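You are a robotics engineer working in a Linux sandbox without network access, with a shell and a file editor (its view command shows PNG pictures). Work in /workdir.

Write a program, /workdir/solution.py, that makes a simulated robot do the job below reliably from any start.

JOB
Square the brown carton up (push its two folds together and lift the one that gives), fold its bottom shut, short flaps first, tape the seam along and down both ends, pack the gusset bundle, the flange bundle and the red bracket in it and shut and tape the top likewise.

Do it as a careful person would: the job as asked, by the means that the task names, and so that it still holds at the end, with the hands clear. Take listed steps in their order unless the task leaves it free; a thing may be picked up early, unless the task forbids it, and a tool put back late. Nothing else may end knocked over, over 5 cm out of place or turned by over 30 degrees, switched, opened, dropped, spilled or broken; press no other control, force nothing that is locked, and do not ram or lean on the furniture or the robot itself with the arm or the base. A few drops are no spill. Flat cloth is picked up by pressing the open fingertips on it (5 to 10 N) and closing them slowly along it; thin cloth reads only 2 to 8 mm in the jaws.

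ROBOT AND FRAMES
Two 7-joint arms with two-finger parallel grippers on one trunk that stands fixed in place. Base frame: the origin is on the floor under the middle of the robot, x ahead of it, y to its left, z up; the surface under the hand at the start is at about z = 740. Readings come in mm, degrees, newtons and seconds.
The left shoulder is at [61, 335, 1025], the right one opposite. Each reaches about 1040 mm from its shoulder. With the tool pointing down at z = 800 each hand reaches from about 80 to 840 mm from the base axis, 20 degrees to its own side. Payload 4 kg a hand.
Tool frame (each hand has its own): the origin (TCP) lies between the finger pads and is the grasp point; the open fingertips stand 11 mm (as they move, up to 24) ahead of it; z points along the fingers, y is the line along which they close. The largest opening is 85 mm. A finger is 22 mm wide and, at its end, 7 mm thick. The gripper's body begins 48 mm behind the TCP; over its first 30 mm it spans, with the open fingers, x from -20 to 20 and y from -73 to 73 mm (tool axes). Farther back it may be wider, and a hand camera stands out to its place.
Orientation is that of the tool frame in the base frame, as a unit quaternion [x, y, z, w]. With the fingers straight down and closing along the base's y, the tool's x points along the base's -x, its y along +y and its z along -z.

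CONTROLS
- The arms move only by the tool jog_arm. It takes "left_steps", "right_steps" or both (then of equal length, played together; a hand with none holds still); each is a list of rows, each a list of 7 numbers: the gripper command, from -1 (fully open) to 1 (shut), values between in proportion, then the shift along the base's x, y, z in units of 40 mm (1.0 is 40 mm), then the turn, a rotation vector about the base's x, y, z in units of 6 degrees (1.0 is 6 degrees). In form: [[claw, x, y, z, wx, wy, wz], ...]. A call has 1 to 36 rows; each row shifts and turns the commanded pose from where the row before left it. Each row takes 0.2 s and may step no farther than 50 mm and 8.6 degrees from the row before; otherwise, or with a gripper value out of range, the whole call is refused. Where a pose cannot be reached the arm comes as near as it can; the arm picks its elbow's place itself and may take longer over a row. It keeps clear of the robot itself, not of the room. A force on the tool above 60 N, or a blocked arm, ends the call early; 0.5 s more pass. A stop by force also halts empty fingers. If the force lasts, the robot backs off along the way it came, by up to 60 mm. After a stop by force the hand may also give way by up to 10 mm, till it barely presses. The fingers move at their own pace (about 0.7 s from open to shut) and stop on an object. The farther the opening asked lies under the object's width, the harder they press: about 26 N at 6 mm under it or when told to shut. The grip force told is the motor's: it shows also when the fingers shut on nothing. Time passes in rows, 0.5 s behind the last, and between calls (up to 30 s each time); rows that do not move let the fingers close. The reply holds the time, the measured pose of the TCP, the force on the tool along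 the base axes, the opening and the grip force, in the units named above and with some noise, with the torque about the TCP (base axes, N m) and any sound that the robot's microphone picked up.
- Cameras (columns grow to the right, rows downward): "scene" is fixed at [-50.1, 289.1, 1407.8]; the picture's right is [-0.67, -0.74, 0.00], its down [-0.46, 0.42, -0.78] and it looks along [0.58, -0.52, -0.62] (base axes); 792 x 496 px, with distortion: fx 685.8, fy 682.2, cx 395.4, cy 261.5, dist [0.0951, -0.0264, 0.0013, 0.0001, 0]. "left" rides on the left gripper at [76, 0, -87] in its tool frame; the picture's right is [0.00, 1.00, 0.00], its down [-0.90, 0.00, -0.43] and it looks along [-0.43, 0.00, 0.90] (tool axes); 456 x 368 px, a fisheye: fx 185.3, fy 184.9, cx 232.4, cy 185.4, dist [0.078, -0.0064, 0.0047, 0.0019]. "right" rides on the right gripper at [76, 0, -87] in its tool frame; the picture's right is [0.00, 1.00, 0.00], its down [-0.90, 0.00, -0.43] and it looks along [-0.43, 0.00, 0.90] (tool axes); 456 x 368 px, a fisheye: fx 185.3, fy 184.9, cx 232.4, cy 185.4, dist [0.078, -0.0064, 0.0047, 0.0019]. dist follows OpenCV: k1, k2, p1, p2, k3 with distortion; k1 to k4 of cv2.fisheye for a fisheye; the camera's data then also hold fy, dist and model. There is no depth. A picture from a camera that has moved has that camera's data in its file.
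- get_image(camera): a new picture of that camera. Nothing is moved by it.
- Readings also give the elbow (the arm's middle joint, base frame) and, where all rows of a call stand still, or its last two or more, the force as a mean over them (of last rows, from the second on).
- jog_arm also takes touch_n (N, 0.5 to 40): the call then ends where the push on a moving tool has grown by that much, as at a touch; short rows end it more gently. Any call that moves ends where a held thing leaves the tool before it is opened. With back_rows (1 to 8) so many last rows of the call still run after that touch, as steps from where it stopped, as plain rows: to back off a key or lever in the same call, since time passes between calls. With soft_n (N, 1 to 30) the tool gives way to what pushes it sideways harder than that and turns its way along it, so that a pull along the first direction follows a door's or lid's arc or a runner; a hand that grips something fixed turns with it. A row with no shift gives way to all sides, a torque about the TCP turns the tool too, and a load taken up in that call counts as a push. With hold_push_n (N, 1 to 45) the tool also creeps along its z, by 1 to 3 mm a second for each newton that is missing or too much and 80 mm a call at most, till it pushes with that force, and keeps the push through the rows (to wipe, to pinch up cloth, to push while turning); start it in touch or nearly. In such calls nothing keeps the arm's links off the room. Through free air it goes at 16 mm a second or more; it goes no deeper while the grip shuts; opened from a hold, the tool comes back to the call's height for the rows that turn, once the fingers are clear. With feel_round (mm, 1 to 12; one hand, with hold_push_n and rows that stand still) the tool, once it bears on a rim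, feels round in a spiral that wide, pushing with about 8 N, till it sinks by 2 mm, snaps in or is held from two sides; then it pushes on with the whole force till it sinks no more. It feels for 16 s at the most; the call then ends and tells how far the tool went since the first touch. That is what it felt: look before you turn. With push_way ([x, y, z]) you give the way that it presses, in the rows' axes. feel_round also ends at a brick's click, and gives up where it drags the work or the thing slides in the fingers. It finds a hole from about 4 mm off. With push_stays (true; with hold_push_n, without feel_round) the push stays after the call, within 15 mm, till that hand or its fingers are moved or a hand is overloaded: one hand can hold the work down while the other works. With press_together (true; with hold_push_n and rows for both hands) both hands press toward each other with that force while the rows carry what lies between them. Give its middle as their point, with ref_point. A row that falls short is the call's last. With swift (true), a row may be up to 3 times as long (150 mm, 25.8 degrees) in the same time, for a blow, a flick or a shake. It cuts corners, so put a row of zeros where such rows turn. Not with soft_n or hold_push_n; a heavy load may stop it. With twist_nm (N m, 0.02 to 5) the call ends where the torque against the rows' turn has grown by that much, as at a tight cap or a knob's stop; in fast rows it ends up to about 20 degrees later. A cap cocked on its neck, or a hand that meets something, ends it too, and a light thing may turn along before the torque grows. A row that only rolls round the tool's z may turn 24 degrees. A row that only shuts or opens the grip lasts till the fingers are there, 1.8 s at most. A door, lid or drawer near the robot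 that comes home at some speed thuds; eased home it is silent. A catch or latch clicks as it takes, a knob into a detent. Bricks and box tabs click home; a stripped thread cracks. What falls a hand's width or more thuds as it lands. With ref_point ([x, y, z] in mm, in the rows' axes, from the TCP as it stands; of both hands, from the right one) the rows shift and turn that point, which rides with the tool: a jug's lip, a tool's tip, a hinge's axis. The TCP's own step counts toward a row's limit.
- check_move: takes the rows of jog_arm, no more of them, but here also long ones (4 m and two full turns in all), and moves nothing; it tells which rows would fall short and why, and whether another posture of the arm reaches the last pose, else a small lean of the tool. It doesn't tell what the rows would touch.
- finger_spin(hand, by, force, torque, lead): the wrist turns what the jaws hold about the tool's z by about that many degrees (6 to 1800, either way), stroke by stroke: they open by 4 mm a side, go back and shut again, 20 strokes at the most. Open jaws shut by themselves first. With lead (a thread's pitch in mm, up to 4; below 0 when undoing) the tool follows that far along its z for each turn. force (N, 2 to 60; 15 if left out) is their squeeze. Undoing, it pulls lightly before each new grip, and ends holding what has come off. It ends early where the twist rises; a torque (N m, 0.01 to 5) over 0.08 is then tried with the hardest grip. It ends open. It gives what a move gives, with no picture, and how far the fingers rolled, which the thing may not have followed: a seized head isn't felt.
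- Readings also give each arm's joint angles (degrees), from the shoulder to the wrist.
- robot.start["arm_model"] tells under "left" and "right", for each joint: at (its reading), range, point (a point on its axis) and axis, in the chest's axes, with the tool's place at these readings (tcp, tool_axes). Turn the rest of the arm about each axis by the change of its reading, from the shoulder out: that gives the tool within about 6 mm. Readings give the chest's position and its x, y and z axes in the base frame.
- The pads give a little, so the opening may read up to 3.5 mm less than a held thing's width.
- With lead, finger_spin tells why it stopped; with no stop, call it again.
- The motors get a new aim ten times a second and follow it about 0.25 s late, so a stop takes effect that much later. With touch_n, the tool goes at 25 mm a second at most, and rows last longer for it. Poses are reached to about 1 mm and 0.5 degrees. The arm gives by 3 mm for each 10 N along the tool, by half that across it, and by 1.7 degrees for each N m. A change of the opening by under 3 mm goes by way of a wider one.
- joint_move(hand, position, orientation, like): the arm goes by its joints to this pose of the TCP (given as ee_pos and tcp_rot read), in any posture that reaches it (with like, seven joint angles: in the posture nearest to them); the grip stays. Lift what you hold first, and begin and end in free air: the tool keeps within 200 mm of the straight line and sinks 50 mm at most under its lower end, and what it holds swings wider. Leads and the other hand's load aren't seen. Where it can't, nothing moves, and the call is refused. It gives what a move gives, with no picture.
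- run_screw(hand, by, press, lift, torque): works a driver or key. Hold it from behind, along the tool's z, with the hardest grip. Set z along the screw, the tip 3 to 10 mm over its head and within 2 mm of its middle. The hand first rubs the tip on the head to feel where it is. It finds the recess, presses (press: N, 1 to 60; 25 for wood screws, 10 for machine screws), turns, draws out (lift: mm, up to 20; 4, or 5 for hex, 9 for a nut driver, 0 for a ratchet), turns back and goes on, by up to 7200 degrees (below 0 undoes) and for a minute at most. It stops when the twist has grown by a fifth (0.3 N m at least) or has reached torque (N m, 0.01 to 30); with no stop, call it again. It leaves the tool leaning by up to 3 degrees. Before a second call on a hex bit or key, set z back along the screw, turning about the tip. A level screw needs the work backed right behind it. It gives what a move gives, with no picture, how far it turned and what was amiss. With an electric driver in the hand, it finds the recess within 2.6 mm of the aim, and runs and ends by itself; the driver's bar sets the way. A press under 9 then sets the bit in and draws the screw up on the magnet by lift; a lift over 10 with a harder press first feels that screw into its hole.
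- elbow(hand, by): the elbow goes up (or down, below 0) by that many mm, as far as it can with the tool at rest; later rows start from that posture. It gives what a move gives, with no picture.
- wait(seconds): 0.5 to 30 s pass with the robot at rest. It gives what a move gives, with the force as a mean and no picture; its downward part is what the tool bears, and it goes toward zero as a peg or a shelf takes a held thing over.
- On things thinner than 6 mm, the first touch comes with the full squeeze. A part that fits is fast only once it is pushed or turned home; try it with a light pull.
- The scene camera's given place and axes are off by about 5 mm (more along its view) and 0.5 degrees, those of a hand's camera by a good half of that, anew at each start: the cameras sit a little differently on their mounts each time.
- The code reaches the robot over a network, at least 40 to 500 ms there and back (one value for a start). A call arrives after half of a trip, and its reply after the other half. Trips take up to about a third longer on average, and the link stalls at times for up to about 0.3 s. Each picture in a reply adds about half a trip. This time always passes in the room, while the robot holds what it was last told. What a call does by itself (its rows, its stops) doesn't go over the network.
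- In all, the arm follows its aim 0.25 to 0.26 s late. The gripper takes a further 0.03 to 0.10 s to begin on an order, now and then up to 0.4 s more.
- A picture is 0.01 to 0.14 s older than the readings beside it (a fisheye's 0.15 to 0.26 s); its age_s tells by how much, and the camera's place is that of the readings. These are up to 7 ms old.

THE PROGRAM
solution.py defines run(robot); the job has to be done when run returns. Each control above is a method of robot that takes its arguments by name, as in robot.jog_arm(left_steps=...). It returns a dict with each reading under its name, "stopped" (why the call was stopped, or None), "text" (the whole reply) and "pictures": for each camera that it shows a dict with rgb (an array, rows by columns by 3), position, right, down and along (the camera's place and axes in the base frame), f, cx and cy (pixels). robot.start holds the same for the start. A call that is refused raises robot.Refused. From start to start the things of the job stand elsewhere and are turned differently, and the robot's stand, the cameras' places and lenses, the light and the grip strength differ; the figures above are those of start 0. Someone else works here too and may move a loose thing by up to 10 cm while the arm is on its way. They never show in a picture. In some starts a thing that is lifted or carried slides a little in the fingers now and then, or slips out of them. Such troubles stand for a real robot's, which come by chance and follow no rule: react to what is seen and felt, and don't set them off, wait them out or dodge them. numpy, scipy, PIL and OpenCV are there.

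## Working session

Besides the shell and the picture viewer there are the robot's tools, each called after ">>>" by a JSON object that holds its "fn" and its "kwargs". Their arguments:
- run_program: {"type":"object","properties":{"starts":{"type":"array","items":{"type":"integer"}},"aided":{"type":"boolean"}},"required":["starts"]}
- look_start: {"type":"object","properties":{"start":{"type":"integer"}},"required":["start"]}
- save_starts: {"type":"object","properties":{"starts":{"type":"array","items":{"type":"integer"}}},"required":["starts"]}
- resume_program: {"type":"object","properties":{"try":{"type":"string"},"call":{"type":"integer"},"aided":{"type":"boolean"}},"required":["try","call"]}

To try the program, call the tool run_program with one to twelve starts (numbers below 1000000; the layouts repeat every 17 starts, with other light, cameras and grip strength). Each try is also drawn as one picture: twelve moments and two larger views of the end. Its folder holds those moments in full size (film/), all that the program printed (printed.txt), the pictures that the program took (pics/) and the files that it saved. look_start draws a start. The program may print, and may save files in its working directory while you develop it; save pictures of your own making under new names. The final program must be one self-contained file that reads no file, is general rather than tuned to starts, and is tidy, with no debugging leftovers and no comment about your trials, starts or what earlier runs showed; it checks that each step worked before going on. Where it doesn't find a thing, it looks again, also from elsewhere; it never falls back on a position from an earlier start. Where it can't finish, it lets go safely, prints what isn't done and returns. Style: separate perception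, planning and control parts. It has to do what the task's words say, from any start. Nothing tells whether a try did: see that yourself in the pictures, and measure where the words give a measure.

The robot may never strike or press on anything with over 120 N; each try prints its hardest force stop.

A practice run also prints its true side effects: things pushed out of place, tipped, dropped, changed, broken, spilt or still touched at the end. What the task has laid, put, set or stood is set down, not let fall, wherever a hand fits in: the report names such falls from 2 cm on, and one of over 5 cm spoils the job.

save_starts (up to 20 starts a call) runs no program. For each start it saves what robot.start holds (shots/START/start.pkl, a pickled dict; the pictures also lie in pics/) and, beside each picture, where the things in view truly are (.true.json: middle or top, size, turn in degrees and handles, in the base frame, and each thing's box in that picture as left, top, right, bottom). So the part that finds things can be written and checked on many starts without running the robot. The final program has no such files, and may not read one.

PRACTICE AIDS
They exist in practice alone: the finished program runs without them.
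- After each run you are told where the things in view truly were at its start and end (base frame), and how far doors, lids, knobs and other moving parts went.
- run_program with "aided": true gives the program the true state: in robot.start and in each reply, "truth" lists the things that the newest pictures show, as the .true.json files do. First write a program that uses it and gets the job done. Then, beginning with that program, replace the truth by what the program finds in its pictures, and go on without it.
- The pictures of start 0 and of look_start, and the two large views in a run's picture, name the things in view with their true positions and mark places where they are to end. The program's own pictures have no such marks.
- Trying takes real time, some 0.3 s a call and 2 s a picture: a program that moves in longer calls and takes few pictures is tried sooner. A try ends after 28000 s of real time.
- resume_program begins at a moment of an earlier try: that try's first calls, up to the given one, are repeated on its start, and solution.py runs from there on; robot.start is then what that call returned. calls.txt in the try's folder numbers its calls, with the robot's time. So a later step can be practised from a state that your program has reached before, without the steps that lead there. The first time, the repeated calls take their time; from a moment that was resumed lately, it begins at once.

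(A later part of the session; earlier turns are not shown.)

```bash
cd /workdir; cat src/d_arm.py src/e_paths.py
```

```text
# =============================================================================================
# Planning: arm postures
# =============================================================================================
class ArmModel:
    """Kinematics of one arm. It foresees the postures that the arm takes along a path."""

    def __init__(self, start, hand):
        model = start["arm_model"][hand]
        chest, origin = np.array(start["chest axes"]).T, np.array(start["chest position"])
        self.outward = -END[hand]
        self.zero = np.array(model["at"])
        self.low, self.high = np.array(model["range"]).T
        self.points = np.array(model["point"]) @ chest.T + origin
        self.axes = np.array([unit(chest @ axis) for axis in model["axis"]])
        self.tool = Pose(chest @ model["tcp"] + origin, chest @ np.array(model["tool_axes"]).T)
        self.straight, points, joint_axes = self.forward(np.zeros(7))
        self.shoulder = points[1]
        self.upper, self.fore = np.diff(points[[1, 3, 5], 2])
        self.hand_length = self.straight.p[2] - points[5, 2]
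        self.signs = np.sign([axis @ (Y if i % 2 else Z) for i, axis in enumerate(joint_axes)])

    def forward(self, q):
        """Tool pose, and a point on and the axis of each joint."""
        R, shift, points, joint_axes = np.eye(3), np.zeros(3), [], []
        for point, axis, angle in zip(self.points, self.axes, q - self.zero):
            points.append(R @ point + shift)
            joint_axes.append(R @ axis)
            R = R @ rot(axis, angle)
            shift = points[-1] - R @ point
        tool = Pose(R @ self.tool.p + shift, R @ self.tool.R)
        return tool, np.array(points), np.array(joint_axes)

    def wrist(self, pose):
        return pose.p - pose.R[:, 2] * self.hand_length

    def stretch(self, pose):
        return np.linalg.norm(self.wrist(pose) - self.shoulder)

    def elbow_circle(self, wrist):
        """Unit vectors from the shoulder: to the wrist, square to that upward, and outward."""
        line = unit(wrist - self.shoulder)
        up = unit(Z - line * line[2])
        return line, up, self.outward * np.cross(up, line)

    def postures(self, pose, swivel):
        """Joint angles for a pose with the elbow swung outward by `swivel`, wrist either way."""
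        wrist, reach = self.wrist(pose), self.stretch(pose)
        line, up, out = self.elbow_circle(wrist)
        ahead = (self.upper ** 2 - self.fore ** 2 + reach ** 2) / (2 * reach)
        aside = np.sqrt(max(self.upper ** 2 - ahead ** 2, 1.0))
        upper = unit(line * ahead + aside * (cos(swivel) * up + sin(swivel) * out))
        fore = unit(wrist - self.shoulder - upper * self.upper)
        hinge = self.signs[3] * unit(np.cross(upper, fore))
        bend = np.degrees(np.arccos(upper @ fore))
        frames = [np.column_stack([np.cross(hinge, v), hinge, v]) for v in (upper, fore)]

        def euler(R, sign):
            a, b, c = Rotation.from_matrix(R).as_euler("ZYZ", degrees=True)
            return [a, b, c] if sign > 0 else [a + 180, -b, c + 180]

        for way in (1, -1):
            q = [*euler(frames[0], self.signs[1]), self.signs[3] * bend,
                 *euler(frames[1].T @ pose.R @ self.straight.R.T, way * self.signs[5])]
            yield self.follow(nearest_turn(np.array(q) * self.signs, 0), pose)[0]

    def follow(self, q, pose):
        """The least joint motion that reaches a nearby pose; also the joints' points."""
        for _ in range(3):
            tool, points, joint_axes = self.forward(q)
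            error = np.r_[(pose.p - tool.p) / 300, np.radians(turn_between(tool.R, pose.R))]
            if np.linalg.norm(error) < 2e-3:
                break
            J = np.vstack([np.cross(joint_axes, tool.p - points).T / 300, joint_axes.T])
            q = q + np.degrees(J.T @ np.linalg.solve(J @ J.T + 1e-4 * np.eye(6), error))
        return q, points

    def ease(self, q, path):
        """The least room, in degrees, to joint limits and to awkward elbows along a path."""
        room, before = np.inf, path[0]
        for goal in path:
            count = max(np.linalg.norm(goal.p - before.p) / 35,
                        np.linalg.norm(turn_between(before.R, goal.R)) / 8)
            for k in np.linspace(0, 1, int(count) + 2)[1:]:
                pose = between(before, goal, k)
                q, points = self.follow(q, pose)
                _, up, out = self.elbow_circle(points[5])
                elbow = points[3] - self.shoulder
                swivel = np.degrees(np.arctan2(elbow @ out, elbow @ up))
                limits = np.minimum(q - self.low, self.high - q) * [.5, 1, .3, 1.5, .3, 1, .5]
                room = min(room, limits.min(), (swivel + 40) / 2, (95 - swivel) / 2,
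                           np.hypot(q[1], 4) if abs(q[1]) < 15 else np.inf,
                           (self.upper + self.fore - 3 - self.stretch(pose)) / 2)
                if room < -10:
                    return room
            before = goal
        return room

    def best_posture(self, path):
        """The posture at the path's first pose that leaves most room along it, and that room."""
        tried = [(self.ease(q, path), q) for swivel in (20, 35, 5, 50, -10, 65)
                 for q in self.postures(path[0], swivel)]
        room, q = max(tried, key=lambda item: min(item[0], 25))
        return q, room

    def raised(self, pose):
        """The pose at a clear height, drawn toward the shoulder till the arm is not stretched."""
        pose = shifted(pose, Z * max(0.0, CLEAR_HEIGHT - pose.p[2]))
        for _ in range(40):
            if self.stretch(pose) > 685:
                pose = shifted(pose, 10 * unit((self.shoulder - self.wrist(pose)) * [1, 1, 0]))
        return pose

    def flight(self, q, start, goal):
        """Free-air path. The hand twists the long way round where the short way has no room."""
        def split(R):
            axis = np.cross(-Z, R[:, 2])
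            size = np.linalg.norm(axis)
            swing = Rotation.from_rotvec(axis / max(size, 1e-9) * np.arctan2(size, -R[2, 2]))
            return swing.as_rotvec(degrees=True), heading_of(swing.inv().apply(R[:, 0]))

        def path(twist):
            count = int(max(abs(twist), np.linalg.norm(swing1 - swing0)) / 16)
            return [Pose(start.p + k * (goal.p - start.p),
                         Rotation.from_rotvec(swing0 + k * (swing1 - swing0), True).as_matrix()
                         @ axes(-Z, heading(twist0 + k * twist)), goal.gap)
                    for k in np.linspace(0, 1, count + 2)[1:]]

        (swing0, twist0), (swing1, twist1) = split(start.R), split(goal.R)
        short = nearest_turn(twist1 - twist0, 0)
        if abs(short) < 45:
            return path(short)
        ways = [path(short), path(short - 360 * np.sign(short))]
        return max(ways, key=lambda way: min(self.ease(q, [start] + way), 8))


# =============================================================================================
# Planning: hand poses
# =============================================================================================
CLAMP_GAP, FOLD_GAP = 55.0, 30.0


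def both_hands(pose_of, *args, **options):
    return {hand: pose_of(hand, *args, **options) for hand in HANDS}


def in_turn(steps):
    """[{hand: pose}, ...] as {hand: [poses]}."""
    return {hand: [step[hand] for step in steps] for hand in steps[0]}


def lifted(step, by):
    return {hand: shifted(pose, Z * by) for hand, pose in step.items()}


def looking(model, target):
    """A point of the bench in the middle of what the fingers leave of the camera's view."""
    way = unit((target - model.shoulder) * [1, 1, 0])
    over = np.array([target[0], target[1], CLEAR_HEIGHT]) - 45 * way
    return model.raised(Pose(over, axes(-Z, way), FULL_GAP))


def parked(hand):
    return Pose(np.array([400.0, -195.0 - END[hand] * 340, CLEAR_HEIGHT]), axes(-Z, X), FULL_GAP)


def leaning(hand, carton, lean):
    """Fingers down, camera toward this hand's end of the carton, wrist leant that way."""
    outward = END[hand] * carton.along
    return axes(-outward * sin(lean) - Z * cos(lean), outward)


# ---- squaring
def folds(carton, shear):
    """The carton's left fold on the bench, and the right fold that rises."""
    return (carton.at(-LENGTH / 2, 0, 5),
            carton.at(LENGTH / 2 + WIDTH * cos(shear), 0, 5 + WIDTH * sin(shear)))


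def on_folds(carton, shear, push_left, push_right):
    """Fingertips against the two folds, leaning out of the way of the walls as these rise."""
    low, high = folds(carton, shear)
    lean_left = np.interp(shear, [20, 75, 90, 115, 130], [0, 20, 30, 40, 50])
    lean_right = np.interp(shear, [20, 60, 130], [0, 25, 50])
    low = low + carton.along * push_left + Z * (22 * sin(lean_left) - 3.5)
    return {"left": placed(low, leaning("left", carton, lean_left),
                           [-FINGER_HALF, 0, 23], FOLD_GAP),
            "right": placed(high + push_right * unit(low - high),
                            leaning("right", carton, -lean_right),
                            [-FINGER_HALF, 0, 14], FOLD_GAP)}


def squaring(carton, shear):
    """Steps that raise the right fold to well past square, as the card springs back.

    The carton is slid into the room that it frees, away from what lies beside its left fold.
    """
    steps = []
    for angle in (6, 10, 20, 30, 45, 60, 75, 90, 100, 115, 130):
        if angle > shear:
            slide = 0.9 * WIDTH * max(0.0, cos(shear) - max(cos(angle), 0.0))
            steps.append(on_folds(carton.moved(slide), angle,
                                  np.interp(angle, [6, 10, 20, 30], [18, 12, 8, 3]),
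                                  np.interp(angle, [6, 10, 20, 30], [13, 9, 5, 0])))
    return steps, carton.moved(slide + 22)


# ---- carrying the carton between both hands
def clamp_from_side(hand, carton, half, roll, tilt):
    """Open fingertips on an end wall, `half` from the carton's middle, the hand behind them.

    At roll 0 the camera hangs below the hand; at 90 it faces the robot. Tilt takes the wrist
    away from the camera's side.
    """
    outward = END[hand] * carton.along
    back = rot(-carton.along, roll) @ Z
    edge = FINGER_HALF * np.sign(tilt)
    R = axes(-outward * cos(tilt) - back * sin(tilt), -back)
    return placed(carton.origin + outward * half + back * edge, R, [-edge, 0, 21], CLAMP_GAP)


def clamp_from_above(hand, carton, half, up):
    """Open fingers flat against an end wall, pointing down."""
    R = rot(carton.along, -10 * END[hand]) @ leaning(hand, carton, 6)
    return placed(carton.at(END[hand] * half, 0, up), R, [-FINGER_HALF, 0, 21], CLAMP_GAP)


def at_height(place, z):
    return Place(np.array([place.origin[0], place.origin[1], z]), place.yaw)


def on_the_way(start, goal, k):
    return Place(start.origin + k * (goal.origin - start.origin),
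                 start.yaw + k * nearest_turn(goal.yaw - start.yaw, 0))


def standing_up(carton, shear):
    """Stages (place, roll, tilt) that take the lying carton onto its top flaps."""
    middle = carton.moved(WIDTH / 2 * cos(shear), 0, WIDTH / 2 * sin(shear) - 6)
    high = at_height(FOLDING_SPOT, 900)
    return ([(middle, 0, 45), (middle.moved(up=35), 0, 40)]
            + [(on_the_way(middle.moved(up=35), high, k), 0, 40 - 20 * k) for k in (0.5, 1)]
            + [(high, roll, max(1, 20 - roll / 3)) for roll in range(15, 91, 15)]
            + [(at_height(high, ON_FLAPS + 8), 90, 1), (at_height(high, ON_FLAPS - 2), 90, 1)])


def turning_over(carton):
    """Stages (place, roll, tilt) that take the carton from its top flaps onto its bottom."""
    high = at_height(FOLDING_SPOT, ON_FLAPS + 65)
    return ([(carton, 20, 35), (carton.moved(up=65), 20, 35)]
            + [(high, 20, tilt) for tilt in (25, 15, 5, 0)]
            + [(high, 20 - roll, 0) for roll in range(15, 181, 15)]
            + [(high, -160, tilt) for tilt in (-5, -15, -25, -35)]
            + [(at_height(high, UPRIGHT + up), -160, -35) for up in (8, -1)])


# ---- flaps
def on_short_flap(hand, carton, angle, off=0.0):
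    """Shut fingertips on the outer face of this hand's short flap, folded in by `angle`."""
    outward = END[hand] * carton.along
    R = leaning(hand, carton, np.interp(angle, [130, 160], [25, 8]))
    normal = outward * cos(angle) + Z * sin(angle)
    point = (carton.at(END[hand] * (HALF_LENGTH - 2), 0, SHORT_HINGE)
             + 53 * (Z * cos(angle) - outward * sin(angle)) + normal * (2 + off))
    return placed(point, R, [-FINGER_HALF * np.sign(normal @ R[:, 0]), 0, 24], 0)


def on_long_flap(hand, carton, angle, off=0.0):
    """Shut fingertips on a long flap: the left hand has the near one, the right the far one."""
    outward, R = END[hand] * carton.across, leaning(hand, carton, 45)
    normal = outward * cos(angle) + Z * sin(angle)
    point = (carton.at(0, END[hand] * (HALF_WIDTH - 2), LONG_HINGE)
             + 58 * (Z * cos(angle) - outward * sin(angle)) + normal * (2 + off))
    return placed(point, R, [FINGER_HALF, -7 * np.sign(outward @ R[:, 1]), 24], 0)


def holding_down(carton, along, up, across=0.0):
    """Open left hand with a fingertip on each long flap, `up` over the shut carton's top."""
    way = heading(carton.yaw + 45)
    R = axes(way * sin(50) - Z * cos(50), Z)
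    return placed(carton.at(along, across, TOP + up), R, [-FINGER_HALF, 0, 21], FULL_GAP)


# ---- the tape gun. A hold is the hand's pose in the gun's frame.
def gun_hold(slant, along, up):
    R = axes([sin(slant), 0, -cos(slant)], np.array([cos(slant), 0, sin(slant)]))
    return Pose(np.array([along, HANDLE_Y, up]), R)


def hand_on_gun(gun, hold, gap=None):
    return Pose(gun.p + gun.R @ hold.p, gun.R @ hold.R, gap)


def gun_on_tip(place, pitch):
    """The gun at its place on the bench, its handle raised by `pitch` about its tip."""
    return placed(place.at(*GUN_TIP), place.R @ rot(Y, pitch), GUN_TIP)


def gun_rolling(carton, point, pitch):
    """The gun with its roller at a point in the carton's frame; its handle leads at `pitch`."""
    x = -(carton.along * cos(pitch) + Z * sin(pitch))
    return placed(carton.at(*point), axes(carton.across, x), ROLLER)


def roller_give(hand, roller, force):
    """How far a force on the roller moves it, by the give of the arm that holds the gun."""
    lever = roller - hand.p
    return (hand.R @ ([0.15, 0.15, 0.3] * (force @ hand.R))
            + np.radians(1.7e-3) * np.cross(np.cross(lever, force), lever))


# The roller's middle in the carton's frame, the gun's pitch, and the force on the roller.
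Roll = namedtuple("Roll", "point pitch push")


def in_air(along, across, up, pitch):
    return Roll(np.array([along, across, up], float), pitch, np.zeros(3))


def on_carton(along, up, facing, pitch, force):
    """The roller on a point of the carton whose face looks up, tipped by `facing` along it."""
    normal = np.array([sin(facing), 0.0, cos(facing)])
    return Roll(np.array([along, 0.0, up]) + ROLLER_RADIUS * normal, pitch, force * normal)


TO_SEAM = [in_air(0, 180, 125, 45), in_air(-150, 70, 115, 55), in_air(-150, 0, 75, 70),
           in_air(-146, 0, -12, 88)]
UP_FIRST_END = ([on_carton(-HALF_LENGTH, up, -90, 88, 5.8) for up in (-12, 15, 44)]
                + [on_carton(-HALF_LENGTH, TOP, facing, 88, 6.2) for facing in (-60, -30)]
                + [on_carton(along, TOP, 0, 88, 8) for along in (-108, -80, -45)])
ALONG_SEAM = [on_carton(along, TOP, 0, pitch, 7.5)
              for along, pitch in ((-10, 82), (20, 75), (45, 63), (70, 50), (95, 36))]
# Pressing into the second edge would pry the gun in the jaws, so the roller passes it free.
ROUND_EDGE = [on_carton(110, TOP, 0, 27, 6), in_air(121, 0, 63, 24), in_air(128, 0, 56, 21),
              in_air(130, 0, 48, 20), in_air(130, 0, 40, 20)]
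DOWN_SECOND_END = [on_carton(HALF_LENGTH, up, 90, 20, 5.6) for up in (40, 24, 8, -7)]
CUTTING = [on_carton(HALF_LENGTH, -7, 90, pitch, 5) for pitch in (33, 40, *range(44, 63, 3))]
FROM_SEAM = [in_air(152, 0, -5, 45), in_air(165, 0, 90, 40), in_air(100, 170, 125, 45)]


def hand_for_roll(carton, roll, hold):
    """The hand's aim for a roll, deeper by what the arm gives under its push."""
    hand = hand_on_gun(gun_rolling(carton, roll.point, roll.pitch), hold)
    return shifted(hand, -roller_give(hand, carton.at(*roll.point), carton.R @ roll.push))


# ---- goods
def on_good(good, place, up=0.0, gap=None):
    return Pose(place.at(good.grip_along, 0, good.grip_up + 22.5 + up), axes(-Z, place.along), gap)


def in_slot(good, carton, side, up=0.0):
    """The hand that holds a good `up` over its slot, its camera on that side of the carton.

    It leans away from the nearer end wall and, higher up, keeps to the carton's middle.
    """
    lean = good.slot / 3 * np.interp(up, [95, 200], [1, 0])
    R = rot(carton.across, -lean) @ axes(-Z, side * carton.across)
    along = good.slot * np.interp(up, [22, 95, 200], [1, 0.5, 0])
    return Pose(carton.at(along, -20 * side, FLOOR + good.grip_up + 22.5 + up), R)


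def way_to_pack(model, good, place, carton):
    """Of the ways round to take a good and to set it in, the one that leaves the arm most room."""
    places = [place, Place(place.origin, place.yaw + 180)][:1 + good.symmetric]
    ways = []
    for place, side in product(places, (1, -1)):
        taking = [on_good(good, place, up, 72) for up in (100, 0, 220)]
        setting = [in_slot(good, carton, side, up) for up in (200, 95, 0)]
        q, room = model.best_posture(taking[::-1])
        room = min(room, model.ease(q, [taking[-1], *model.flight(q, taking[-1], setting[0]),
                                        *setting]))
        ways.append((min(room, 12) + side, place, side,
                     [*taking, *model.flight(q, taking[-1], setting[0]), *setting]))
    return max(ways, key=lambda way: way[0])[1:]
```

```bash
cd /workdir; cat src/f_control.py
```

```text
# =============================================================================================
# Control
# =============================================================================================
ROW_TIME, ROW_SHIFT, ROW_TURN, MOST_ROWS = 0.2, 40.0, 6.0, 36


class Arms:
    """Turns hand paths into robot calls and keeps track of where the hands were told to be."""

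    def __init__(self, robot):
        self.robot = robot
        self.reading = robot.start
        self.model = {hand: ArmModel(robot.start, hand) for hand in HANDS}
        self.aim = {hand: self.pose(hand)._replace(gap=FULL_GAP) for hand in HANDS}
        self.heard = ""

    # ---- readings
    def pose(self, hand):
        return Pose(np.array(self.reading[hand + "_ee_pos"]),
                    Rotation.from_quat(self.reading[hand + "_tcp_rot"]).as_matrix())

    def force(self, hand):
        return np.array(self.reading[hand + "_force"])

    def joints(self, hand):
        return np.array(self.reading[hand + "_joint angles"])

    def gap(self, hand):
        return self.reading[hand + "_opening"]

    def squeeze(self, hand):
        return self.reading[hand + "_gripper_force"]

    def view(self, camera):
        return View(self.robot.get_image(camera=camera)["pictures"][camera])

    def note(self, reading):
        self.reading = reading
        self.heard += " " + str(reading.get("heard") or "")

    def wait(self, seconds):
        for part in np.diff(np.linspace(0, seconds, int(np.ceil(seconds / 30)) + 1)):
            self.note(self.robot.wait(seconds=float(part)))

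    def take_aim_from_readings(self, *hands):
        for hand in hands:
            self.aim[hand] = self.pose(hand)._replace(gap=self.aim[hand].gap)

    # ---- motion
    def rows(self, paths, speed, turn, rest):
        """Rows that play the hands' paths together, and the aims that they end at."""
        aim, rows = {hand: self.aim[hand] for hand in paths}, {hand: [] for hand in paths}
        for goals in zip(*paths.values()):
            steps = {hand: (goal.p - aim[hand].p, turn_between(aim[hand].R, goal.R))
                     for hand, goal in zip(paths, goals)}
            time = max(max(np.linalg.norm(shift) / speed, np.linalg.norm(spin) / turn)
                       for shift, spin in steps.values())
            count = max(1, int(np.ceil(time / ROW_TIME - 1e-6)))
            for hand, goal in zip(paths, goals):
                aim[hand] = goal._replace(gap=aim[hand].gap if goal.gap is None else goal.gap)
                shift, spin = steps[hand]
                row = [1 - 2 * aim[hand].gap / FULL_GAP,
                       *(shift / count / ROW_SHIFT), *(spin / count / ROW_TURN)]
                rows[hand] += [[float(v) for v in row]] * count
        for hand in paths:
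            rows[hand] += [rows[hand][-1][:1] + [0.0] * 6] * rest
        return rows, aim

    def move(self, paths, speed=100, turn=25, rest=3, touch=None):
        """Play paths {hand: pose or poses}. Returns why the robot stopped early, or None."""
        paths = {hand: [path] if isinstance(path, Pose) else path for hand, path in paths.items()}
        rows, aim = self.rows(paths, speed, turn, rest)
        options = {"touch_n": float(touch)} if touch else {}
        for first in range(0, len(next(iter(rows.values()))), MOST_ROWS):
            steps = {hand + "_steps": rows[hand][first:first + MOST_ROWS] for hand in rows}
            self.note(self.robot.jog_arm(**steps, **options))
            if self.reading["stopped"]:
                break
        self.aim.update(aim)
        if self.reading["stopped"]:
            self.take_aim_from_readings(*HANDS)
        elif "out of reach" in self.reading["text"]:
            self.take_aim_from_readings(*paths)
            return "out of reach"
        return self.reading["stopped"]

    def play(self, paths, **options):
        """Play paths that must run to their end."""
        stop = self.move(paths, **options)
        if stop:
            raise Trouble(f"a hand was stopped ({stop})")

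    def fly(self, goals, speed=220, turn=40, rest=3):
        flights = {hand: self.model[hand].flight(self.joints(hand), self.aim[hand], goal)
                   for hand, goal in goals.items()}
        count = max(map(len, flights.values()))
        return self.move({hand: resampled(self.aim[hand], flight, count)
                          for hand, flight in flights.items()}, speed, turn, rest)

    def go(self, goals, **options):
        """Take hands through free air to {hand: pose}, and make sure that they get there."""
        for _ in range(4):
            stop = self.fly(goals, **options)
            if stop and "limit" in stop:
                raise Trouble(f"a hand met something on its way ({stop})")
            off = [hand for hand, goal in goals.items()
                   if np.linalg.norm(self.pose(hand).p - goal.p) > 4
                   or np.linalg.norm(turn_between(self.pose(hand).R, goal.R)) > 1.2]
            if not off:
                return
            self.take_aim_from_readings(*off)
        raise Trouble(f"the {off[0]} hand cannot get to where it is needed")

    def grip(self, hand, gap, rest=4):
        self.move({hand: self.aim[hand]._replace(gap=gap)}, rest=rest)

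    def rise(self, *hands):
        """Lift hands to where they pass over everything on the bench."""
        goals = {hand: self.model[hand].raised(self.aim[hand]) for hand in hands
                 if self.aim[hand].p[2] < CLEAR_HEIGHT - 20}
        if goals:
            self.move(goals, speed=220, rest=0)

    def prepare(self, paths):
        """Take hands over the top to the first of {hand: poses}, in postures that suit them all."""
        self.rise(*paths)
        highs = {hand: self.model[hand].raised(path[0]) for hand, path in paths.items()}
        for hand, path in paths.items():
            model, q, aim = self.model[hand], self.joints(hand), self.aim[hand]
            room = model.ease(q, [aim, *model.flight(q, aim, highs[hand]), *path])
            if room < 10:
                posture, best = model.best_posture([highs[hand], *path])
                if best > room + 2:
                    self.change_posture(hand, highs[hand], posture)
        self.fly(highs, rest=0)
        self.go({hand: path[0] for hand, path in paths.items()})

    def change_posture(self, hand, pose, like):
        try:
            self.note(self.robot.joint_move(
                hand=hand, position=pose.p.tolist(), like=like.tolist(),
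                orientation=Rotation.from_matrix(pose.R).as_quat().tolist()))
        except self.robot.Refused:
            return
        self.aim[hand] = pose._replace(gap=self.aim[hand].gap)
        if self.reading["stopped"]:
            self.take_aim_from_readings(*HANDS)


class Roller:
    """Runs the roller of the held gun over the carton, and corrects its push by what is felt."""

    def __init__(self, arms, carton, hold, roll):
        self.arms, self.carton, self.hold, self.roll = arms, carton, hold, roll
        self.weight = arms.force("right")

    def glide(self, *rolls):
        path = []
        for goal in rolls:
            count = int(abs(goal.pitch - self.roll.pitch) / 3) + 1
            path += [hand_for_roll(self.carton,
                                   Roll(*(a + k * (b - a) for a, b in zip(self.roll, goal))),
                                   self.hold) for k in np.linspace(0, 1, count + 1)[1:]]
            self.roll = goal
        self.arms.play({"right": path}, speed=40, turn=16, rest=5)

    def press(self, roll):
        """Roll on to here, and shift the carton's faces in the plan till the push is right."""
        wanted, normal = np.linalg.norm(roll.push), self.carton.R @ unit(roll.push)
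        for _ in range(9):
            self.glide(roll)
            excess = (self.arms.force("right") - self.weight) @ normal - wanted
            give = normal @ roller_give(self.arms.aim["right"], self.carton.at(*roll.point), normal)
            self.carton = Place(self.carton.origin + normal * np.clip(0.7 * give * excess, -4, 4),
                                self.carton.yaw)
            if -0.2 * wanted < excess < 0.4 * wanted:
                return
        raise Trouble("the roller does not bear on the carton")


def resampled(start, path, count):
    """The path from `start` as `count` evenly spread poses."""
    poses = [start] + path
    marks = np.linspace(0, len(path), count + 1)[1:]
    firsts = np.minimum(marks.astype(int), len(path) - 1)
    return [between(poses[i], poses[i + 1], mark - i) for i, mark in zip(firsts, marks)]
```

```bash
cd /workdir; cat src/g_steps.py
```

```text
# =============================================================================================
# The job
# =============================================================================================
OTHER = {"left": "right", "right": "left"}
GUN_SIDE, GOODS_SIDE = np.array([470.0, -550.0, BENCH]), np.array([500.0, 130.0, BENCH])
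GRIP_SLANT, HELD = 20.0, gun_hold(48, -56, 2.5)     # the gun is taken so, and droops to this


class Job:
    """The steps of the job. Each looks first, and raises Trouble unless it sees that it worked."""

    def __init__(self, robot):
        self.arms = Arms(robot)
        self.eyes = Eyes()
        self.carton, self.shape = Place(np.array([440.0, -160.0, BENCH]), -90.0), FLAT
        self.gun_place = self.hold = None

    def steps(self):
        return [("square the carton up", self.square),
                ("stand it bottom up", self.stand_up),
                *self.closing("bottom", 160),
                ("turn it over", self.turn_over),
                *[(f"pack the {good.name}", partial(self.pack, good)) for good in GOODS],
                *self.closing("top", 144)]

    def closing(self, end, short_angle):
        return [(f"fold the short {end} flaps", partial(self.fold_short, short_angle)),
                (f"fold the long {end} flaps", self.fold_long),
                (f"tape the {end}", self.tape)]

    # ---- looking
    def search(self, hand, around, find, name):
        """Look down at a point, then at points beside it, till find(views) gives something."""
        for aside in ([0, 0, 0], [-30, 110, 0], [-30, -110, 0], [90, 0, 0], [-110, 0, 0]):
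            self.arms.prepare({OTHER[hand]: [parked(OTHER[hand])],
                               hand: [looking(self.arms.model[hand], around + aside)]})
            found = find([self.arms.view(hand)])
            if found:
                return found
        raise Trouble(f"the {name} is not to be seen")

    def find_carton(self, *shapes):
        shapes = shapes or [self.shape]
        self.carton, self.shape = self.search(
            "right", self.carton.origin,
            lambda views: self.eyes.carton(views, self.carton, shapes), "carton")

    def carton_stayed(self, *hands):
        """Look at the carton from where the hands are, and follow it if it lies a little off."""
        found = self.eyes.carton([self.arms.view(hand) for hand in hands], self.carton,
                                 [self.shape])
        if found and found[0].agrees(self.carton, 15, 6):
            self.carton = found[0]
            return True
        return False

    def reach_carton(self, plan, spot=None):
        """Bring both hands to the first of the steps plan(), once the carton is seen to stay."""
        for _ in range(3):
            if spot:
                self.slide_to(spot)
            self.arms.prepare(in_turn(plan()))
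            if self.carton_stayed(*HANDS):
                self.arms.go(plan()[0])
                return plan()[1:]
            self.find_carton()
        raise Trouble("the carton is not where it was seen")

    # ---- handling the carton
    def descend(self, goals):
        """Move into a narrow place, ready to stop at anything that is in the way."""
        if self.arms.move(goals, touch=9):
            raise Trouble("something is in the way of the fingers")

    def check_clamp(self, carton):
        push = min(END[hand] * self.arms.force(hand) @ carton.along for hand in HANDS)
        if push < 4:
            raise Trouble("the carton is not between the hands")

    def carry(self, stages, spot=None):
        """Clamp the carton between the hands, take it through stages() and let go of it."""
        def clamps(stage, half):
            return both_hands(clamp_from_side, stage[0], half, *stage[1:])

        def plan():
            first, *others = stages()
            return [lifted(clamps(first, 150), 110), clamps(first, 135), clamps(first, 105),
                    *[clamps(stage, 105) for stage in others],
                    lifted(clamps(others[-1], 160), 170)]

        beside, clamp, *way, down, above = self.reach_carton(plan, spot)
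        first, *_, last = stages()
        self.descend(beside)
        self.arms.play(clamp, speed=30)
        self.check_clamp(first[0])
        self.arms.play(in_turn(way), turn=28)
        self.arms.play(down, speed=30)
        self.arms.move(clamps(last, 135), speed=40)
        self.arms.go(clamps(last, 140))
        self.arms.go(above)
        self.carton = last[0]

    def slide_to(self, spot):
        """Slide the standing carton to a spot, unless it is there."""
        goal = at_height(spot, self.carton.origin[2])
        if self.carton.agrees(goal, 20, 6):
            return

        def plan():
            way = [on_the_way(self.carton, goal, k) for k in np.linspace(0, 1, 7)]
            poses = [(way[0], 138, 115), (way[0], 130, 20), *[(place, 111, 20) for place in way],
                     (goal, 130, 20), (goal, 138, 115)]
            return [both_hands(clamp_from_above, *pose) for pose in poses]

        beside, clamp, *way, apart, above = self.reach_carton(plan)
        self.descend(beside)
        self.arms.play(clamp, speed=30)
        self.check_clamp(self.carton)
        self.arms.play(in_turn(way), speed=60, turn=20)
        self.arms.move(apart, speed=40)
        self.arms.go(apart)
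        self.arms.go(above)
        self.carton = goal

    def square(self):
        self.find_carton(self.shape, FLAT, Shape(True, 45), Shape(True, 80))
        if self.shape.shear > 68:
            return
        shear = self.shape.shear

        def plan():
            return [lifted(on_folds(self.carton, shear, -16, -16), 100),
                    on_folds(self.carton, shear, -9, -9), *squaring(self.carton, shear)[0]]

        beside, *raising = self.reach_carton(plan)
        self.descend(beside)
        self.arms.play(on_folds(self.carton, shear, *((18, 13) if shear < 10 else (5, 2))), speed=25)
        self.arms.play(in_turn(raising[:3]), speed=40, rest=2)
        self.arms.play(in_turn(raising[3:]), speed=60)
        self.carton = squaring(self.carton, shear)[1]
        self.arms.move({"right": shifted(raising[-1]["right"], 48 * Z + 15 * self.carton.along)},
                       speed=30)
        self.arms.move({"right": shifted(self.arms.aim["right"], 60 * Z),
                        "left": shifted(self.arms.aim["left"], 100 * Z - 30 * self.carton.along)})
        self.find_carton(Shape(True, 80), Shape(True, 45), FLAT)
        if self.shape.shear < 68:
            raise Trouble("the carton did not stay open")

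    def stand_up(self):
        self.carry(lambda: standing_up(self.carton, self.shape.shear))
        self.carton = at_height(self.carton, ON_FLAPS)
        self.find_carton(OPEN)

    def turn_over(self):
        self.carry(lambda: turning_over(self.carton), FOLDING_SPOT)
        self.carton = at_height(self.carton, UPRIGHT)
        self.find_carton(OPEN)

    # ---- flaps
    def fold(self, on_flap, start, angle, rest):
        """Fold two facing flaps past `rest`, hold them there to set the creases, and let go."""
        def steps(first, last):
            angles = np.linspace(first, last, int(abs(last - first) / 12) + 2)
            return [both_hands(on_flap, self.carton, a) for a in angles]

        def plan():
            beside = both_hands(on_flap, self.carton, start, 20)
            return [lifted(beside, 95), beside, *steps(start, angle)]

        beside, *folding = self.reach_carton(plan, FOLDING_SPOT)
        self.descend(beside)
        self.arms.play(in_turn(folding), speed=60)
        self.arms.wait(20)
        self.arms.move(in_turn(steps(angle, rest - 10)), speed=60)
        self.arms.move(lifted(self.arms.aim, 90), speed=150)

    def fold_short(self, angle):
        self.fold(on_short_flap, min(self.shape.short, 70), angle, 88)
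        self.find_carton(Shape(False, 90, 90), Shape(False, 90, 45), OPEN)
        if self.shape.short < 78:
            raise Trouble("the short flaps did not stay down")

    def fold_long(self):
        self.fold(on_long_flap, min(self.shape.long, 30), 96, 53)
        self.find_carton(self.shape._replace(long=53), self.shape._replace(long=15))
        if self.shape.long < 42:
            raise Trouble("the long flaps did not stay bent in")

    # ---- taping
    def tape(self):
        self.slide_to(TAPING_SPOT)
        try:
            self.take_gun()
            self.lay_tape()
        finally:
            if self.hold:
                self.put_gun_back()
        self.find_carton(self.shape._replace(long=90), self.shape)
        if self.shape.long < 80:
            raise Trouble("the flaps did not stay shut")

    def take_gun(self):
        arms, grip = self.arms, gun_hold(GRIP_SLANT, -48, 4)
        around = self.gun_place.origin if self.gun_place else GUN_SIDE
        for _ in range(3):
            place = self.search("right", around, self.eyes.gun, "tape gun")
            on_handle = hand_on_gun(gun_on_tip(place, 0), grip, 45)
            arms.prepare({"right": [shifted(on_handle, -110 * on_handle.R[:, 2]), on_handle,
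                                    shifted(on_handle, 250 * Z)]})
            seen = self.eyes.gun([arms.view("right")])
            if seen and seen.agrees(place, 15, 6):
                break
        else:
            raise Trouble("the tape gun is not where it was seen")
        on_handle = hand_on_gun(gun_on_tip(seen, 0), grip, 45)
        arms.go({"right": shifted(on_handle, -60 * on_handle.R[:, 2])})
        self.descend({"right": on_handle})
        self.gun_place, self.hold = seen, grip
        # In a light grip the gun droops as it is lifted, till its handle rests against the hand.
        arms.grip("right", 20)
        arms.play({"right": [hand_on_gun(gun_on_tip(seen, pitch), grip)._replace(R=on_handle.R)
                             for pitch in (10, 20, 30, 38)]}, speed=60)
        arms.grip("right", 0)
        arms.play({"right": shifted(arms.aim["right"], 120 * Z)})
        self.see_hold()

    def see_hold(self):
        self.hold = self.eyes.hold(self.arms.view("right"), self.arms.pose("right"), HELD)
        if not self.hold:
            raise Trouble("the tape gun is not in the hand")

    def put_gun_back(self):
        arms, hold, place = self.arms, self.hold, self.gun_place
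        pitch = np.degrees(np.arctan2(hold.R[0, 2], -hold.R[2, 2])) - GRIP_SLANT
        on_tip = hand_on_gun(gun_on_tip(place, pitch), hold)
        arms.go({"right": shifted(on_tip, 140 * Z)}, turn=30)
        arms.go({"right": shifted(on_tip, 15 * Z)})
        arms.move({"right": shifted(on_tip, -2 * Z)}, speed=30)
        arms.grip("right", 20)
        arms.move({"right": [hand_on_gun(gun_on_tip(place, k * pitch), hold)._replace(R=on_tip.R)
                             for k in (0.7, 0.4, 0.2, 0.05)]}, speed=50)
        arms.grip("right", 45)
        self.hold = None
        arms.move({"right": shifted(arms.aim["right"], -70 * on_tip.R[:, 2])})

    def hold_shut(self, along):
        """Press both long flaps down with the left hand; that also pins the carton."""
        up = -6
        for _ in range(6):
            self.arms.play({"left": holding_down(self.carton, along, up)}, speed=50)
            push = self.arms.force("left")[2]
            if push > 14:
                return
            up -= np.clip(17 - push, 2, 8)
        raise Trouble("the left hand does not find the carton's top")

    def leave_top(self, along):
        self.arms.move({"left": [holding_down(self.carton, along, 30),
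                                 holding_down(self.carton, along, 60, -130)]})

    def lay_tape(self):
        arms = self.arms
        arms.prepare({"left": [looking(arms.model["left"], self.carton.origin)]})
        if not self.carton_stayed("left"):
            raise Trouble("the carton is not where it was left")
        arms.prepare({"left": [holding_down(self.carton, 60, 70, -150),
                               holding_down(self.carton, 60, -20)]})
        way = [hand_for_roll(self.carton, roll, self.hold) for roll in TO_SEAM]
        arms.go({"right": way[0]}, turn=30)
        arms.play({"right": way[1:]}, speed=150, turn=30)
        self.see_hold()
        arms.go({"right": hand_for_roll(self.carton, TO_SEAM[-1], self.hold)})
        arms.go({"left": holding_down(self.carton, 60, 70)})
        self.hold_shut(60)
        arms.wait(1.5)

        roller = Roller(arms, self.carton, self.hold, TO_SEAM[-1])
        arms.heard = ""
        for roll in UP_FIRST_END:
            roller.press(roll)
        self.leave_top(60)
        for roll in ALONG_SEAM:
            roller.press(roll)
        arms.go({"left": holding_down(self.carton, 0, 30)})
        self.hold_shut(0)
        roller.glide(*ROUND_EDGE)
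        for roll in DOWN_SECOND_END:
            roller.press(roll)
        for roll in CUTTING:
            roller.press(roll)
            if "snap" in arms.heard:
                break
        roller.glide(FROM_SEAM[0])
        self.leave_top(0)
        arms.go({"left": parked("left")})
        arms.play({"right": [hand_for_roll(self.carton, roll, self.hold) for roll in FROM_SEAM[1:]]},
                  speed=150, turn=30)
        self.see_hold()
        if "rip" not in arms.heard or "snap" not in arms.heard:
            raise Trouble("the tape was not heard to run and to be cut")

    # ---- packing
    def pack(self, good):
        arms = self.arms
        self.slide_to(FOLDING_SPOT)
        side = self.take_good(good)
        arms.go({"left": in_slot(good, self.carton, side, 200)})
        if not self.carton_stayed("left"):
            raise Trouble("the carton is not where it was left")
        arms.go({"left": in_slot(good, self.carton, side, 200)})
        arms.play({"left": [in_slot(good, self.carton, side, up) for up in (95, 30)]}, speed=80)
        arms.move({"left": in_slot(good, self.carton, side, -8)}, speed=25, touch=5)
        arms.move({"left": shifted(arms.aim["left"], Z)._replace(gap=60)}, rest=4)
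        arms.move({"left": shifted(arms.aim["left"], -60 * arms.aim["left"].R[:, 2])}, speed=60)
        arms.go({"left": in_slot(good, self.carton, side, 200)})
        if not self.eyes.packed(good, [arms.view("left")], self.carton):
            raise Trouble(f"the {good.name} is not seen in the carton")

    def take_good(self, good):
        arms, find = self.arms, partial(self.eyes.good, good)
        for _ in range(3):
            place = self.search("left", GOODS_SIDE, find, good.name)
            place, side, path = way_to_pack(arms.model["left"], good, place, self.carton)
            arms.prepare({"left": path})
            seen = find([arms.view("left")], place)
            if seen and seen.agrees(place, 15, 8):
                break
        else:
            raise Trouble(f"the {good.name} is not where it was seen")
        arms.go({"left": on_good(good, seen, 45, 72)})
        self.descend({"left": on_good(good, seen)})
        arms.grip("left", 30, rest=5)
        arms.move({"left": on_good(good, seen, 220)}, speed=120)
        if arms.gap("left") < 36:
            raise Trouble(f"the {good.name} is not in the hand")
        return side

    def back_off(self):
        self.arms.rise(*HANDS)


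def run(robot):
    job = Job(robot)
    steps = job.steps()
    for index, (name, step) in enumerate(steps):
        for _ in range(3):
            try:
                step()
                break
            except Trouble as trouble:
                print(f"Trying to {name}: {trouble}.")
                job.back_off()
        else:
            print("Not done: " + ", ".join(name for name, _ in steps[index:]) + ".")
            return
    job.back_off()
    print("The carton is packed, shut and taped.")
```

```bash
cd /workdir; cat src/z_dev.py; cat sm.sh lg.sh; cat fake.py; cat off.py; cat cam.py
```

```text
# ======================================= DEV ==================================================
import pickle, os, glob, sys, traceback, time
np.set_printoptions(precision=1, suppress=True, linewidth=200)
_LOG = open('log.txt', 'a')
def log(*a): _LOG.write(" ".join(map(str, a)) + "\n"); _LOG.flush()
_print = print
def print(*a): _print(*a); log('PRINT', *a)
class Spy:
    def __init__(s, robot, n=0):
        s.r = robot; s.Refused = robot.Refused; s.start = dict(robot.start); s.n = n; s.T = {}; s.job = None; s.fresh = []; s.tag = ''
        if 'arm_model' not in s.start: s.start['arm_model'] = pickle.load(open('/workdir/shots/0/start.pkl', 'rb'))['arm_model']
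        s.truth(s.start); os.makedirs('st', exist_ok=True); os.makedirs('ds', exist_ok=True)
    def truth(s, r):
        if r.get('truth'): s.fresh = []
        for t in r.get('truth') or []: k = t['name'].replace('brown carton ', ''); s.T[k] = t; s.fresh.append(k)
    def save(s):
        j = s.job
        if j: pickle.dump(({h: tuple(a) for h, a in j.arms.aim.items()}, s.T, {k: (type(v).__name__, tuple(v)) if isinstance(v, tuple) else ('', v) for k, v in vars(j).items() if k not in ("arms", "eyes", "steps")}), open(f'st/{s.n}.pkl', 'wb'))
    def __getattr__(s, name):
        def call(**kw):
            s.save()
            try: r = getattr(s.r, name)(**kw)
            except s.Refused as e: log('REFUSED', name, e); raise
            s.n += 1; s.truth(r)
            names = []; f = sys._getframe(1)
            while f:
                if hasattr(Job, f.f_code.co_name) or f.f_code.co_name == 'press': names.append(f.f_code.co_name)
                f = f.f_back
            s.tag = '<'.join(names[:2])
            if name == 'get_image':
                pic = dict(r['pictures'][kw['camera']]); rgb = pic.pop('rgb'); cv2.imwrite(f'ds/{s.n}.png', np.ascontiguousarray(rgb[..., ::-1])); j = s.job
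                pickle.dump(dict(pic=pic, camera=kw['camera'], tag='<'.join(names), truth={k: s.T[k] for k in s.fresh}, reading={k: v for k, v in r.items() if k.startswith(('left_', 'right_'))},
                                 carton=j and tuple(j.carton), shape=j and tuple(j.shape)), open(f'ds/{s.n}.pkl', 'wb'))
                return r
            hs = [h for h in HANDS if h + '_steps' in kw or kw.get('hand') == h] or HANDS
            msg = f"[{s.n}] {s.tag}{'' if name=='jog_arm' else ' '+name} {r['t']:.0f}s"
            for h in hs: msg += f" | {h[0]} {np.array(r[h+'_ee_pos']).round().astype(int)} F{np.array(r[h+'_force'])} g{r[h+'_opening']:.0f}/{r[h+'_gripper_force']:.0f} q{np.array(r[h+'_joint angles']).round().astype(int)}"
            head = ' / '.join(l for l in r['text'].split('\n') if l and not l.startswith(('t: ', 'left_', 'right_', 'chest', 'truth', 'left joints', 'right joints', 'stops so far')))[:130]
            log(' '.join(msg.split()).replace('[ ', '['), ('!! ' + head) if head else '')
            return r
        return call
def true_carton(T, guess):
    """(Place, Shape) from whatever parts of the carton the truth lists."""
    P = lambda k, f='centre': np.array(T[k][f], float)
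    shear = next((v for v in (T.get('left wall', {}).get('now'), T.get('right wall', {}).get('now'), 180 - T['back wall']['now'] if 'back wall' in T else None) if v is not None), None)
    if 'brown carton' not in T: return None
    b = T['brown carton']; yaw = nearest_turn(b['yaw'], guess.yaw, 180)
    if b['tilt'] < 45: return Place(np.array([*b['centre'][:2], BENCH]), yaw), Shape(True, 2.0 if shear is None else shear)
    z = b['centre'][2]; end = 'bottom' if z > 830 else 'top'
    if 'left wall' in T and 'right wall' in T:
        o = (P('left wall') + P('right wall')) / 2; y2 = nearest_turn(heading_of(P('right wall') - P('left wall')), yaw, 180); yaw = np.clip(y2, yaw - .5, yaw + .5)
    else: o = P('brown carton') + heading(yaw + 90) * 77 * (1 if end == 'bottom' else -1)
    ang = lambda ks: (lambda v: float(np.mean(v)) if v else None)([T[f'{k} {end} flap']['now'] for k in ks if f'{k} {end} flap' in T])
    s, l = ang(('left', 'right')), ang(('front', 'back'))
    return Place(o, yaw), Shape(False, 90.0 if shear is None else shear, 90.0 if s is None else s, 0.0 if l is None else l)
def true_hold(g, hand):
    o = hand.R.T @ (np.array(g['centre']) - hand.p); h = hand.R.T @ (np.array(g['handles'][0]) - hand.p); d = o - h
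    b = np.degrees(np.arctan2(d[2], d[0])); p = -gun_hold(b, 0, 0).R @ o
    return b, p
class TrueEyes:
    def __init__(s, spy): s.spy = spy
    def now(s): return {k: s.spy.T[k] for k in s.spy.fresh}
    def carton(s, views, guess, shapes):
        r = true_carton(s.now(), guess)
        if not r: s.spy.get_image(camera='scene'); r = true_carton(s.now(), guess)
        log('   carton', r); return r
    def gun(s, views):
        g = s.now().get('red tape gun'); log('   gun', g and (g['centre'], g['yaw'], g['tilt']))
        return g and Place(np.array(g['centre'], float), g['yaw'])
    def hold(s, view, hand, guess):
        g = s.now().get('red tape gun')
        if not g: log('   no truth for the gun'); return guess
        b, p = true_hold(g, hand); log('   hold', round(b, 1), p)
        return gun_hold(b, p[0], p[2]) if abs(p[1] - HANDLE_Y) < 10 else None
    def good(s, good, views, guess=None):
        g = s.now().get(good.name); log('   good', g and (g['centre'], g['yaw'], g['tilt']))
        if g: return Place(np.array([*g['centre'][:2], g['foot_top_z'][0]], float), nearest_turn(g['yaw'], guess.yaw, 180) if guess else g['yaw'])
    def packed(s, good, views, carton):
        g = s.now().get(good.name); log('   packed', g and (carton.local(np.array(g['centre'])), g['tilt']))
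        return g and np.all(np.abs(carton.local(np.array(g['centre']))) < [110, 75, 50])
_Job = Job
def drive(robot, true=True, src=None, n=0, first=0, last=99):
    """Run steps first..last, optionally resuming from call n of run src."""
    spy = Spy(robot, n); job = _Job(spy); spy.job = job
    if true: job.eyes = TrueEyes(spy)
    if src:
        aim, T, state = pickle.load(open(glob.glob(f'/workdir/runs/{src}/st/{n}.pkl')[0], 'rb'))
        job.arms.aim = {h: Pose(*a) for h, a in aim.items()}; spy.T = {**T, **spy.T}
        for k, (t, v) in state.items(): setattr(job, k, globals()[t](*v) if t else v)
    steps = job.steps()
    def wrap(i, name, step):
        def go():
            log(f'=== step {i} {name} from call {spy.n}')
            try: step()
            except Trouble: raise
            except Exception: log(traceback.format_exc()); raise
        return name, go
    job.steps = lambda: [wrap(i, *s) for i, s in enumerate(steps) if first <= i <= last]
    class J(_Job):
        def __new__(cls, robot): return job
    globals()['Job'] = J
    try: _run(spy)
    finally: spy.save(); globals()['Job'] = _Job
_run = run
#!/bin/bash
# sm.sh run-prefix...: steps, stops and prints only
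for r in "$@"; do for d in /workdir/runs/${r}*; do echo "## $(basename $d)"; grep -E "^===|!!|PRINT|REFUSED|Error|File" $d/log.txt | grep -v "heard: rip$" | sed -E 's/ q\[[^]]*\]//g' | cut -c1-${W:-210}; done; done
#!/bin/bash
# lg.sh [run] [width]
d=$(ls -d /workdir/runs/${1:-}* | tail -1)
cut -c1-${2:-230} $d/log.txt
tail -${3:-6} $d/printed.txt
"""Kinematic smoke test of the job's code paths: python3 fake.py START"""
import sys,os,pickle,json,glob
os.makedirs('/tmp/fake',exist_ok=True); os.chdir('/tmp/fake'); open('log.txt','w')
exec(open('/workdir/solution.py').read())
N=int(sys.argv[1]); S=pickle.load(open(f'/workdir/shots/{N}/start.pkl','rb'))
T={}
for f in glob.glob(f'/workdir/shots/{N}/pics/*.true.json'):
    for t in (lambda d:d if isinstance(d,list) else d['things'])(json.load(open(f))): T[t['name']]=t
class Fake:
    class Refused(Exception): pass
    def __init__(s):
        s.start=S; s.M={h:ArmModel(S,h) for h in HANDS}; s.q={h:np.array(S[h+'_joint angles']) for h in HANDS}; s.t=0; s.g={h:85 for h in HANDS}
        s.p={h:Pose(np.array(S[h+'_ee_pos']),Rotation.from_quat(S[h+'_tcp_rot']).as_matrix()) for h in HANDS}
    def reply(s,text=''):
        r=dict(t=s.t,stopped=None,text=text,heard='rip snap')
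        for h in HANDS: r.update({h+'_ee_pos':s.p[h].p,h+'_tcp_rot':Rotation.from_matrix(s.p[h].R).as_quat(),h+'_force':[0,0,20.],h+'_opening':48,h+'_gripper_force':20,h+'_joint angles':s.q[h]})
        return r
    def jog_arm(s,touch_n=None,**kw):
        msg=set()
        for k,rows in kw.items():
            h=k[:-6]; m=s.M[h]; assert 1<=len(rows)<=36
            for r in rows:
                assert abs(r[0])<=1 and np.linalg.norm(r[1:4])*40<=50 and np.linalg.norm(r[4:])*6<=8.6,r
                s.p[h]=Pose(s.p[h].p+np.array(r[1:4])*40,Rotation.from_rotvec(np.array(r[4:])*6,True).as_matrix()@s.p[h].R); s.q[h],_=m.follow(s.q[h],s.p[h])
                room=np.minimum(s.q[h]-m.low,m.high-s.q[h])
                if room.min()<2: msg.add(f'{h} J{room.argmin()+1} limit')
                if m.stretch(s.p[h])>728: msg.add(f'{h} stretched')
        s.t+=.2*len(rows)+.5; return s.reply(' '.join(msg))
    def joint_move(s,hand,position,orientation,like):
        s.p[hand]=Pose(np.array(position),Rotation.from_quat(orientation).as_matrix()); s.q[hand]=np.array(like); s.t+=10; return s.reply('jm')
    def wait(s,seconds): s.t+=seconds; return s.reply()
    def get_image(s,camera): return dict(s.reply(),pictures={camera:dict(S['pictures'][camera])})
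class TrueEyes:
    def __init__(s,spy): s.first=True
    def carton(s,views,guess,shapes):
        if s.first: s.first=False; b=T['brown carton']; return Place(np.array([*b['centre'][:2],740.]),b['yaw']),FLAT
        return guess,shapes[0]
    def gun(s,views,guess=None): g=T['red tape gun']; return Place(np.array(g['centre']),g['yaw'])
    def hold(s,view,hand,guess): return guess
    def good(s,good,views,guess=None): g=T[good.name]; return guess or Place(np.array([*g['centre'][:2],745.]),g['yaw'])
    def __getattr__(s,k): return lambda *a,**k: True
Job.check_clamp=lambda *a:None
Roller.press=lambda s,roll:s.glide(roll)
t0=time.time(); drive(Fake()); _print('cpu',round(time.time()-t0))
os.system("grep -E '^===|!!|PRINT' log.txt | sed -E 's/ F\\[[^]]*\\] g[0-9/]*//g' | cut -c1-200; tail -2 log.txt | cut -c1-100")
import pickle,time,glob
exec(''.join(open(f).read() for f in sorted(glob.glob('/workdir/src/[a-y]_*.py'))))
np.set_printoptions(precision=1,suppress=True,linewidth=200)
def start(n): return pickle.load(open(f'/workdir/shots/{n}/start.pkl','rb'))
M={h:ArmModel(start(10),h) for h in HANDS}
def trace(m,q,path):
    Q=[q]; b=path[0]
    for g in path:
        for k in np.linspace(0,1,int(max(np.linalg.norm(g.p-b.p)/35,np.linalg.norm(turn_between(b.R,g.R))/8))+2)[1:]: q,_=m.follow(q,between(b,g,k)); Q.append(q)
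        b=g
    return np.array(Q)
def report(paths):
    for h,path in paths.items():
        q,room=M[h].best_posture(path); Q=trace(M[h],q,path); print(h,round(room,1),'q0',q.round(),'\n   min',Q.min(0).round(),'max',Q.max(0).round(),'D',round(min(map(M[h].stretch,path))),round(max(map(M[h].stretch,path))))
import numpy as np, json, cv2
from PIL import Image
def load(path):
    d=json.load(open(path.replace('.png','.json')))
    d={k:(np.array(v,float) if isinstance(v,list) else v) for k,v in d.items()}
    d['rgb']=np.array(Image.open(path).convert('RGB')); return d
def project(pic,P):
    P=np.asarray(P,float); q=P-pic['position']
    x,y,z=q@pic['right'],q@pic['down'],q@pic['along']
    k=pic['dist']
    if pic['model']=='fisheye':
        r=np.hypot(x,y)+1e-9; th=np.arctan2(r,z); t2=th*th
        td=th*(1+t2*(k[0]+t2*(k[1]+t2*(k[2]+t2*k[3]))))
        a,b=x/r*td,y/r*td
    else:
        z=np.maximum(z,1); a,b=x/z,y/z; r2=a*a+b*b
        s=1+r2*(k[0]+r2*(k[1]+r2*k[4]))
        a,b=a*s+2*k[2]*a*b+k[3]*(r2+2*a*a), b*s+k[2]*(r2+2*b*b)+2*k[3]*a*b
    return np.stack([pic['f']*a+pic['cx'],pic['fy']*b+pic['cy']],-1)
def ray(pic,uv):
    uv=np.asarray(uv,float); a=(uv[...,0]-pic['cx'])/pic['f']; b=(uv[...,1]-pic['cy'])/pic['fy']; k=pic['dist']
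    if pic['model']=='fisheye':
        td=np.hypot(a,b)+1e-9; th=td.copy()
        for _ in range(12):
            t2=th*th; th=td/(1+t2*(k[0]+t2*(k[1]+t2*(k[2]+t2*k[3]))))
        x,y,z=a/td*np.sin(th),b/td*np.sin(th),np.cos(th)
    else:
        x,y=a.copy(),b.copy()
        for _ in range(12):
            r2=x*x+y*y; s=1+r2*(k[0]+r2*(k[1]+r2*k[4]))
            x,y=(a-2*k[2]*x*y-k[3]*(r2+2*x*x))/s,(b-k[2]*(r2+2*y*y)-2*k[3]*x*y)/s
        z=np.ones_like(x)
    d=x[...,None]*pic['right']+y[...,None]*pic['down']+z[...,None]*pic['along']
    return d/np.linalg.norm(d,axis=-1,keepdims=True)
def ortho(pic,o,ex,ey,xr,yr,res=1.0):
    xs=np.arange(xr[0],xr[1],res); ys=np.arange(yr[0],yr[1],res)
    P=np.asarray(o,float)+xs[None,:,None]*np.asarray(ex,float)+ys[:,None,None]*np.asarray(ey,float)
    uv=project(pic,P).astype(np.float32)
    return cv2.remap(pic['rgb'],uv[...,0],uv[...,1],cv2.INTER_CUBIC)
def grid(img,xr,yr,res,step=20):
    img=img.copy(); ov=img.copy()
    for x in range(int(np.ceil(xr[0]/step))*step,int(xr[1]),step):
        c=int(round((x-xr[0])/res)); cv2.line(ov,(c,0),(c,img.shape[0]),(0,255,255),1)
    for y in range(int(np.ceil(yr[0]/step))*step,int(yr[1]),step):
        c=int(round((y-yr[0])/res)); cv2.line(ov,(0,c),(img.shape[1],c),(0,255,255),1)
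    img=cv2.addWeighted(img,.75,ov,.25,0)
    for x in range(int(np.ceil(xr[0]/step))*step,int(xr[1]),step):
        cv2.putText(img,str(x),(int((x-xr[0])/res)+1,10),0,.35,(255,255,0),1)
    for y in range(int(np.ceil(yr[0]/step))*step,int(yr[1]),step):
        cv2.putText(img,str(y),(1,int((y-yr[0])/res)-1),0,.35,(255,255,0),1)
    return img
```

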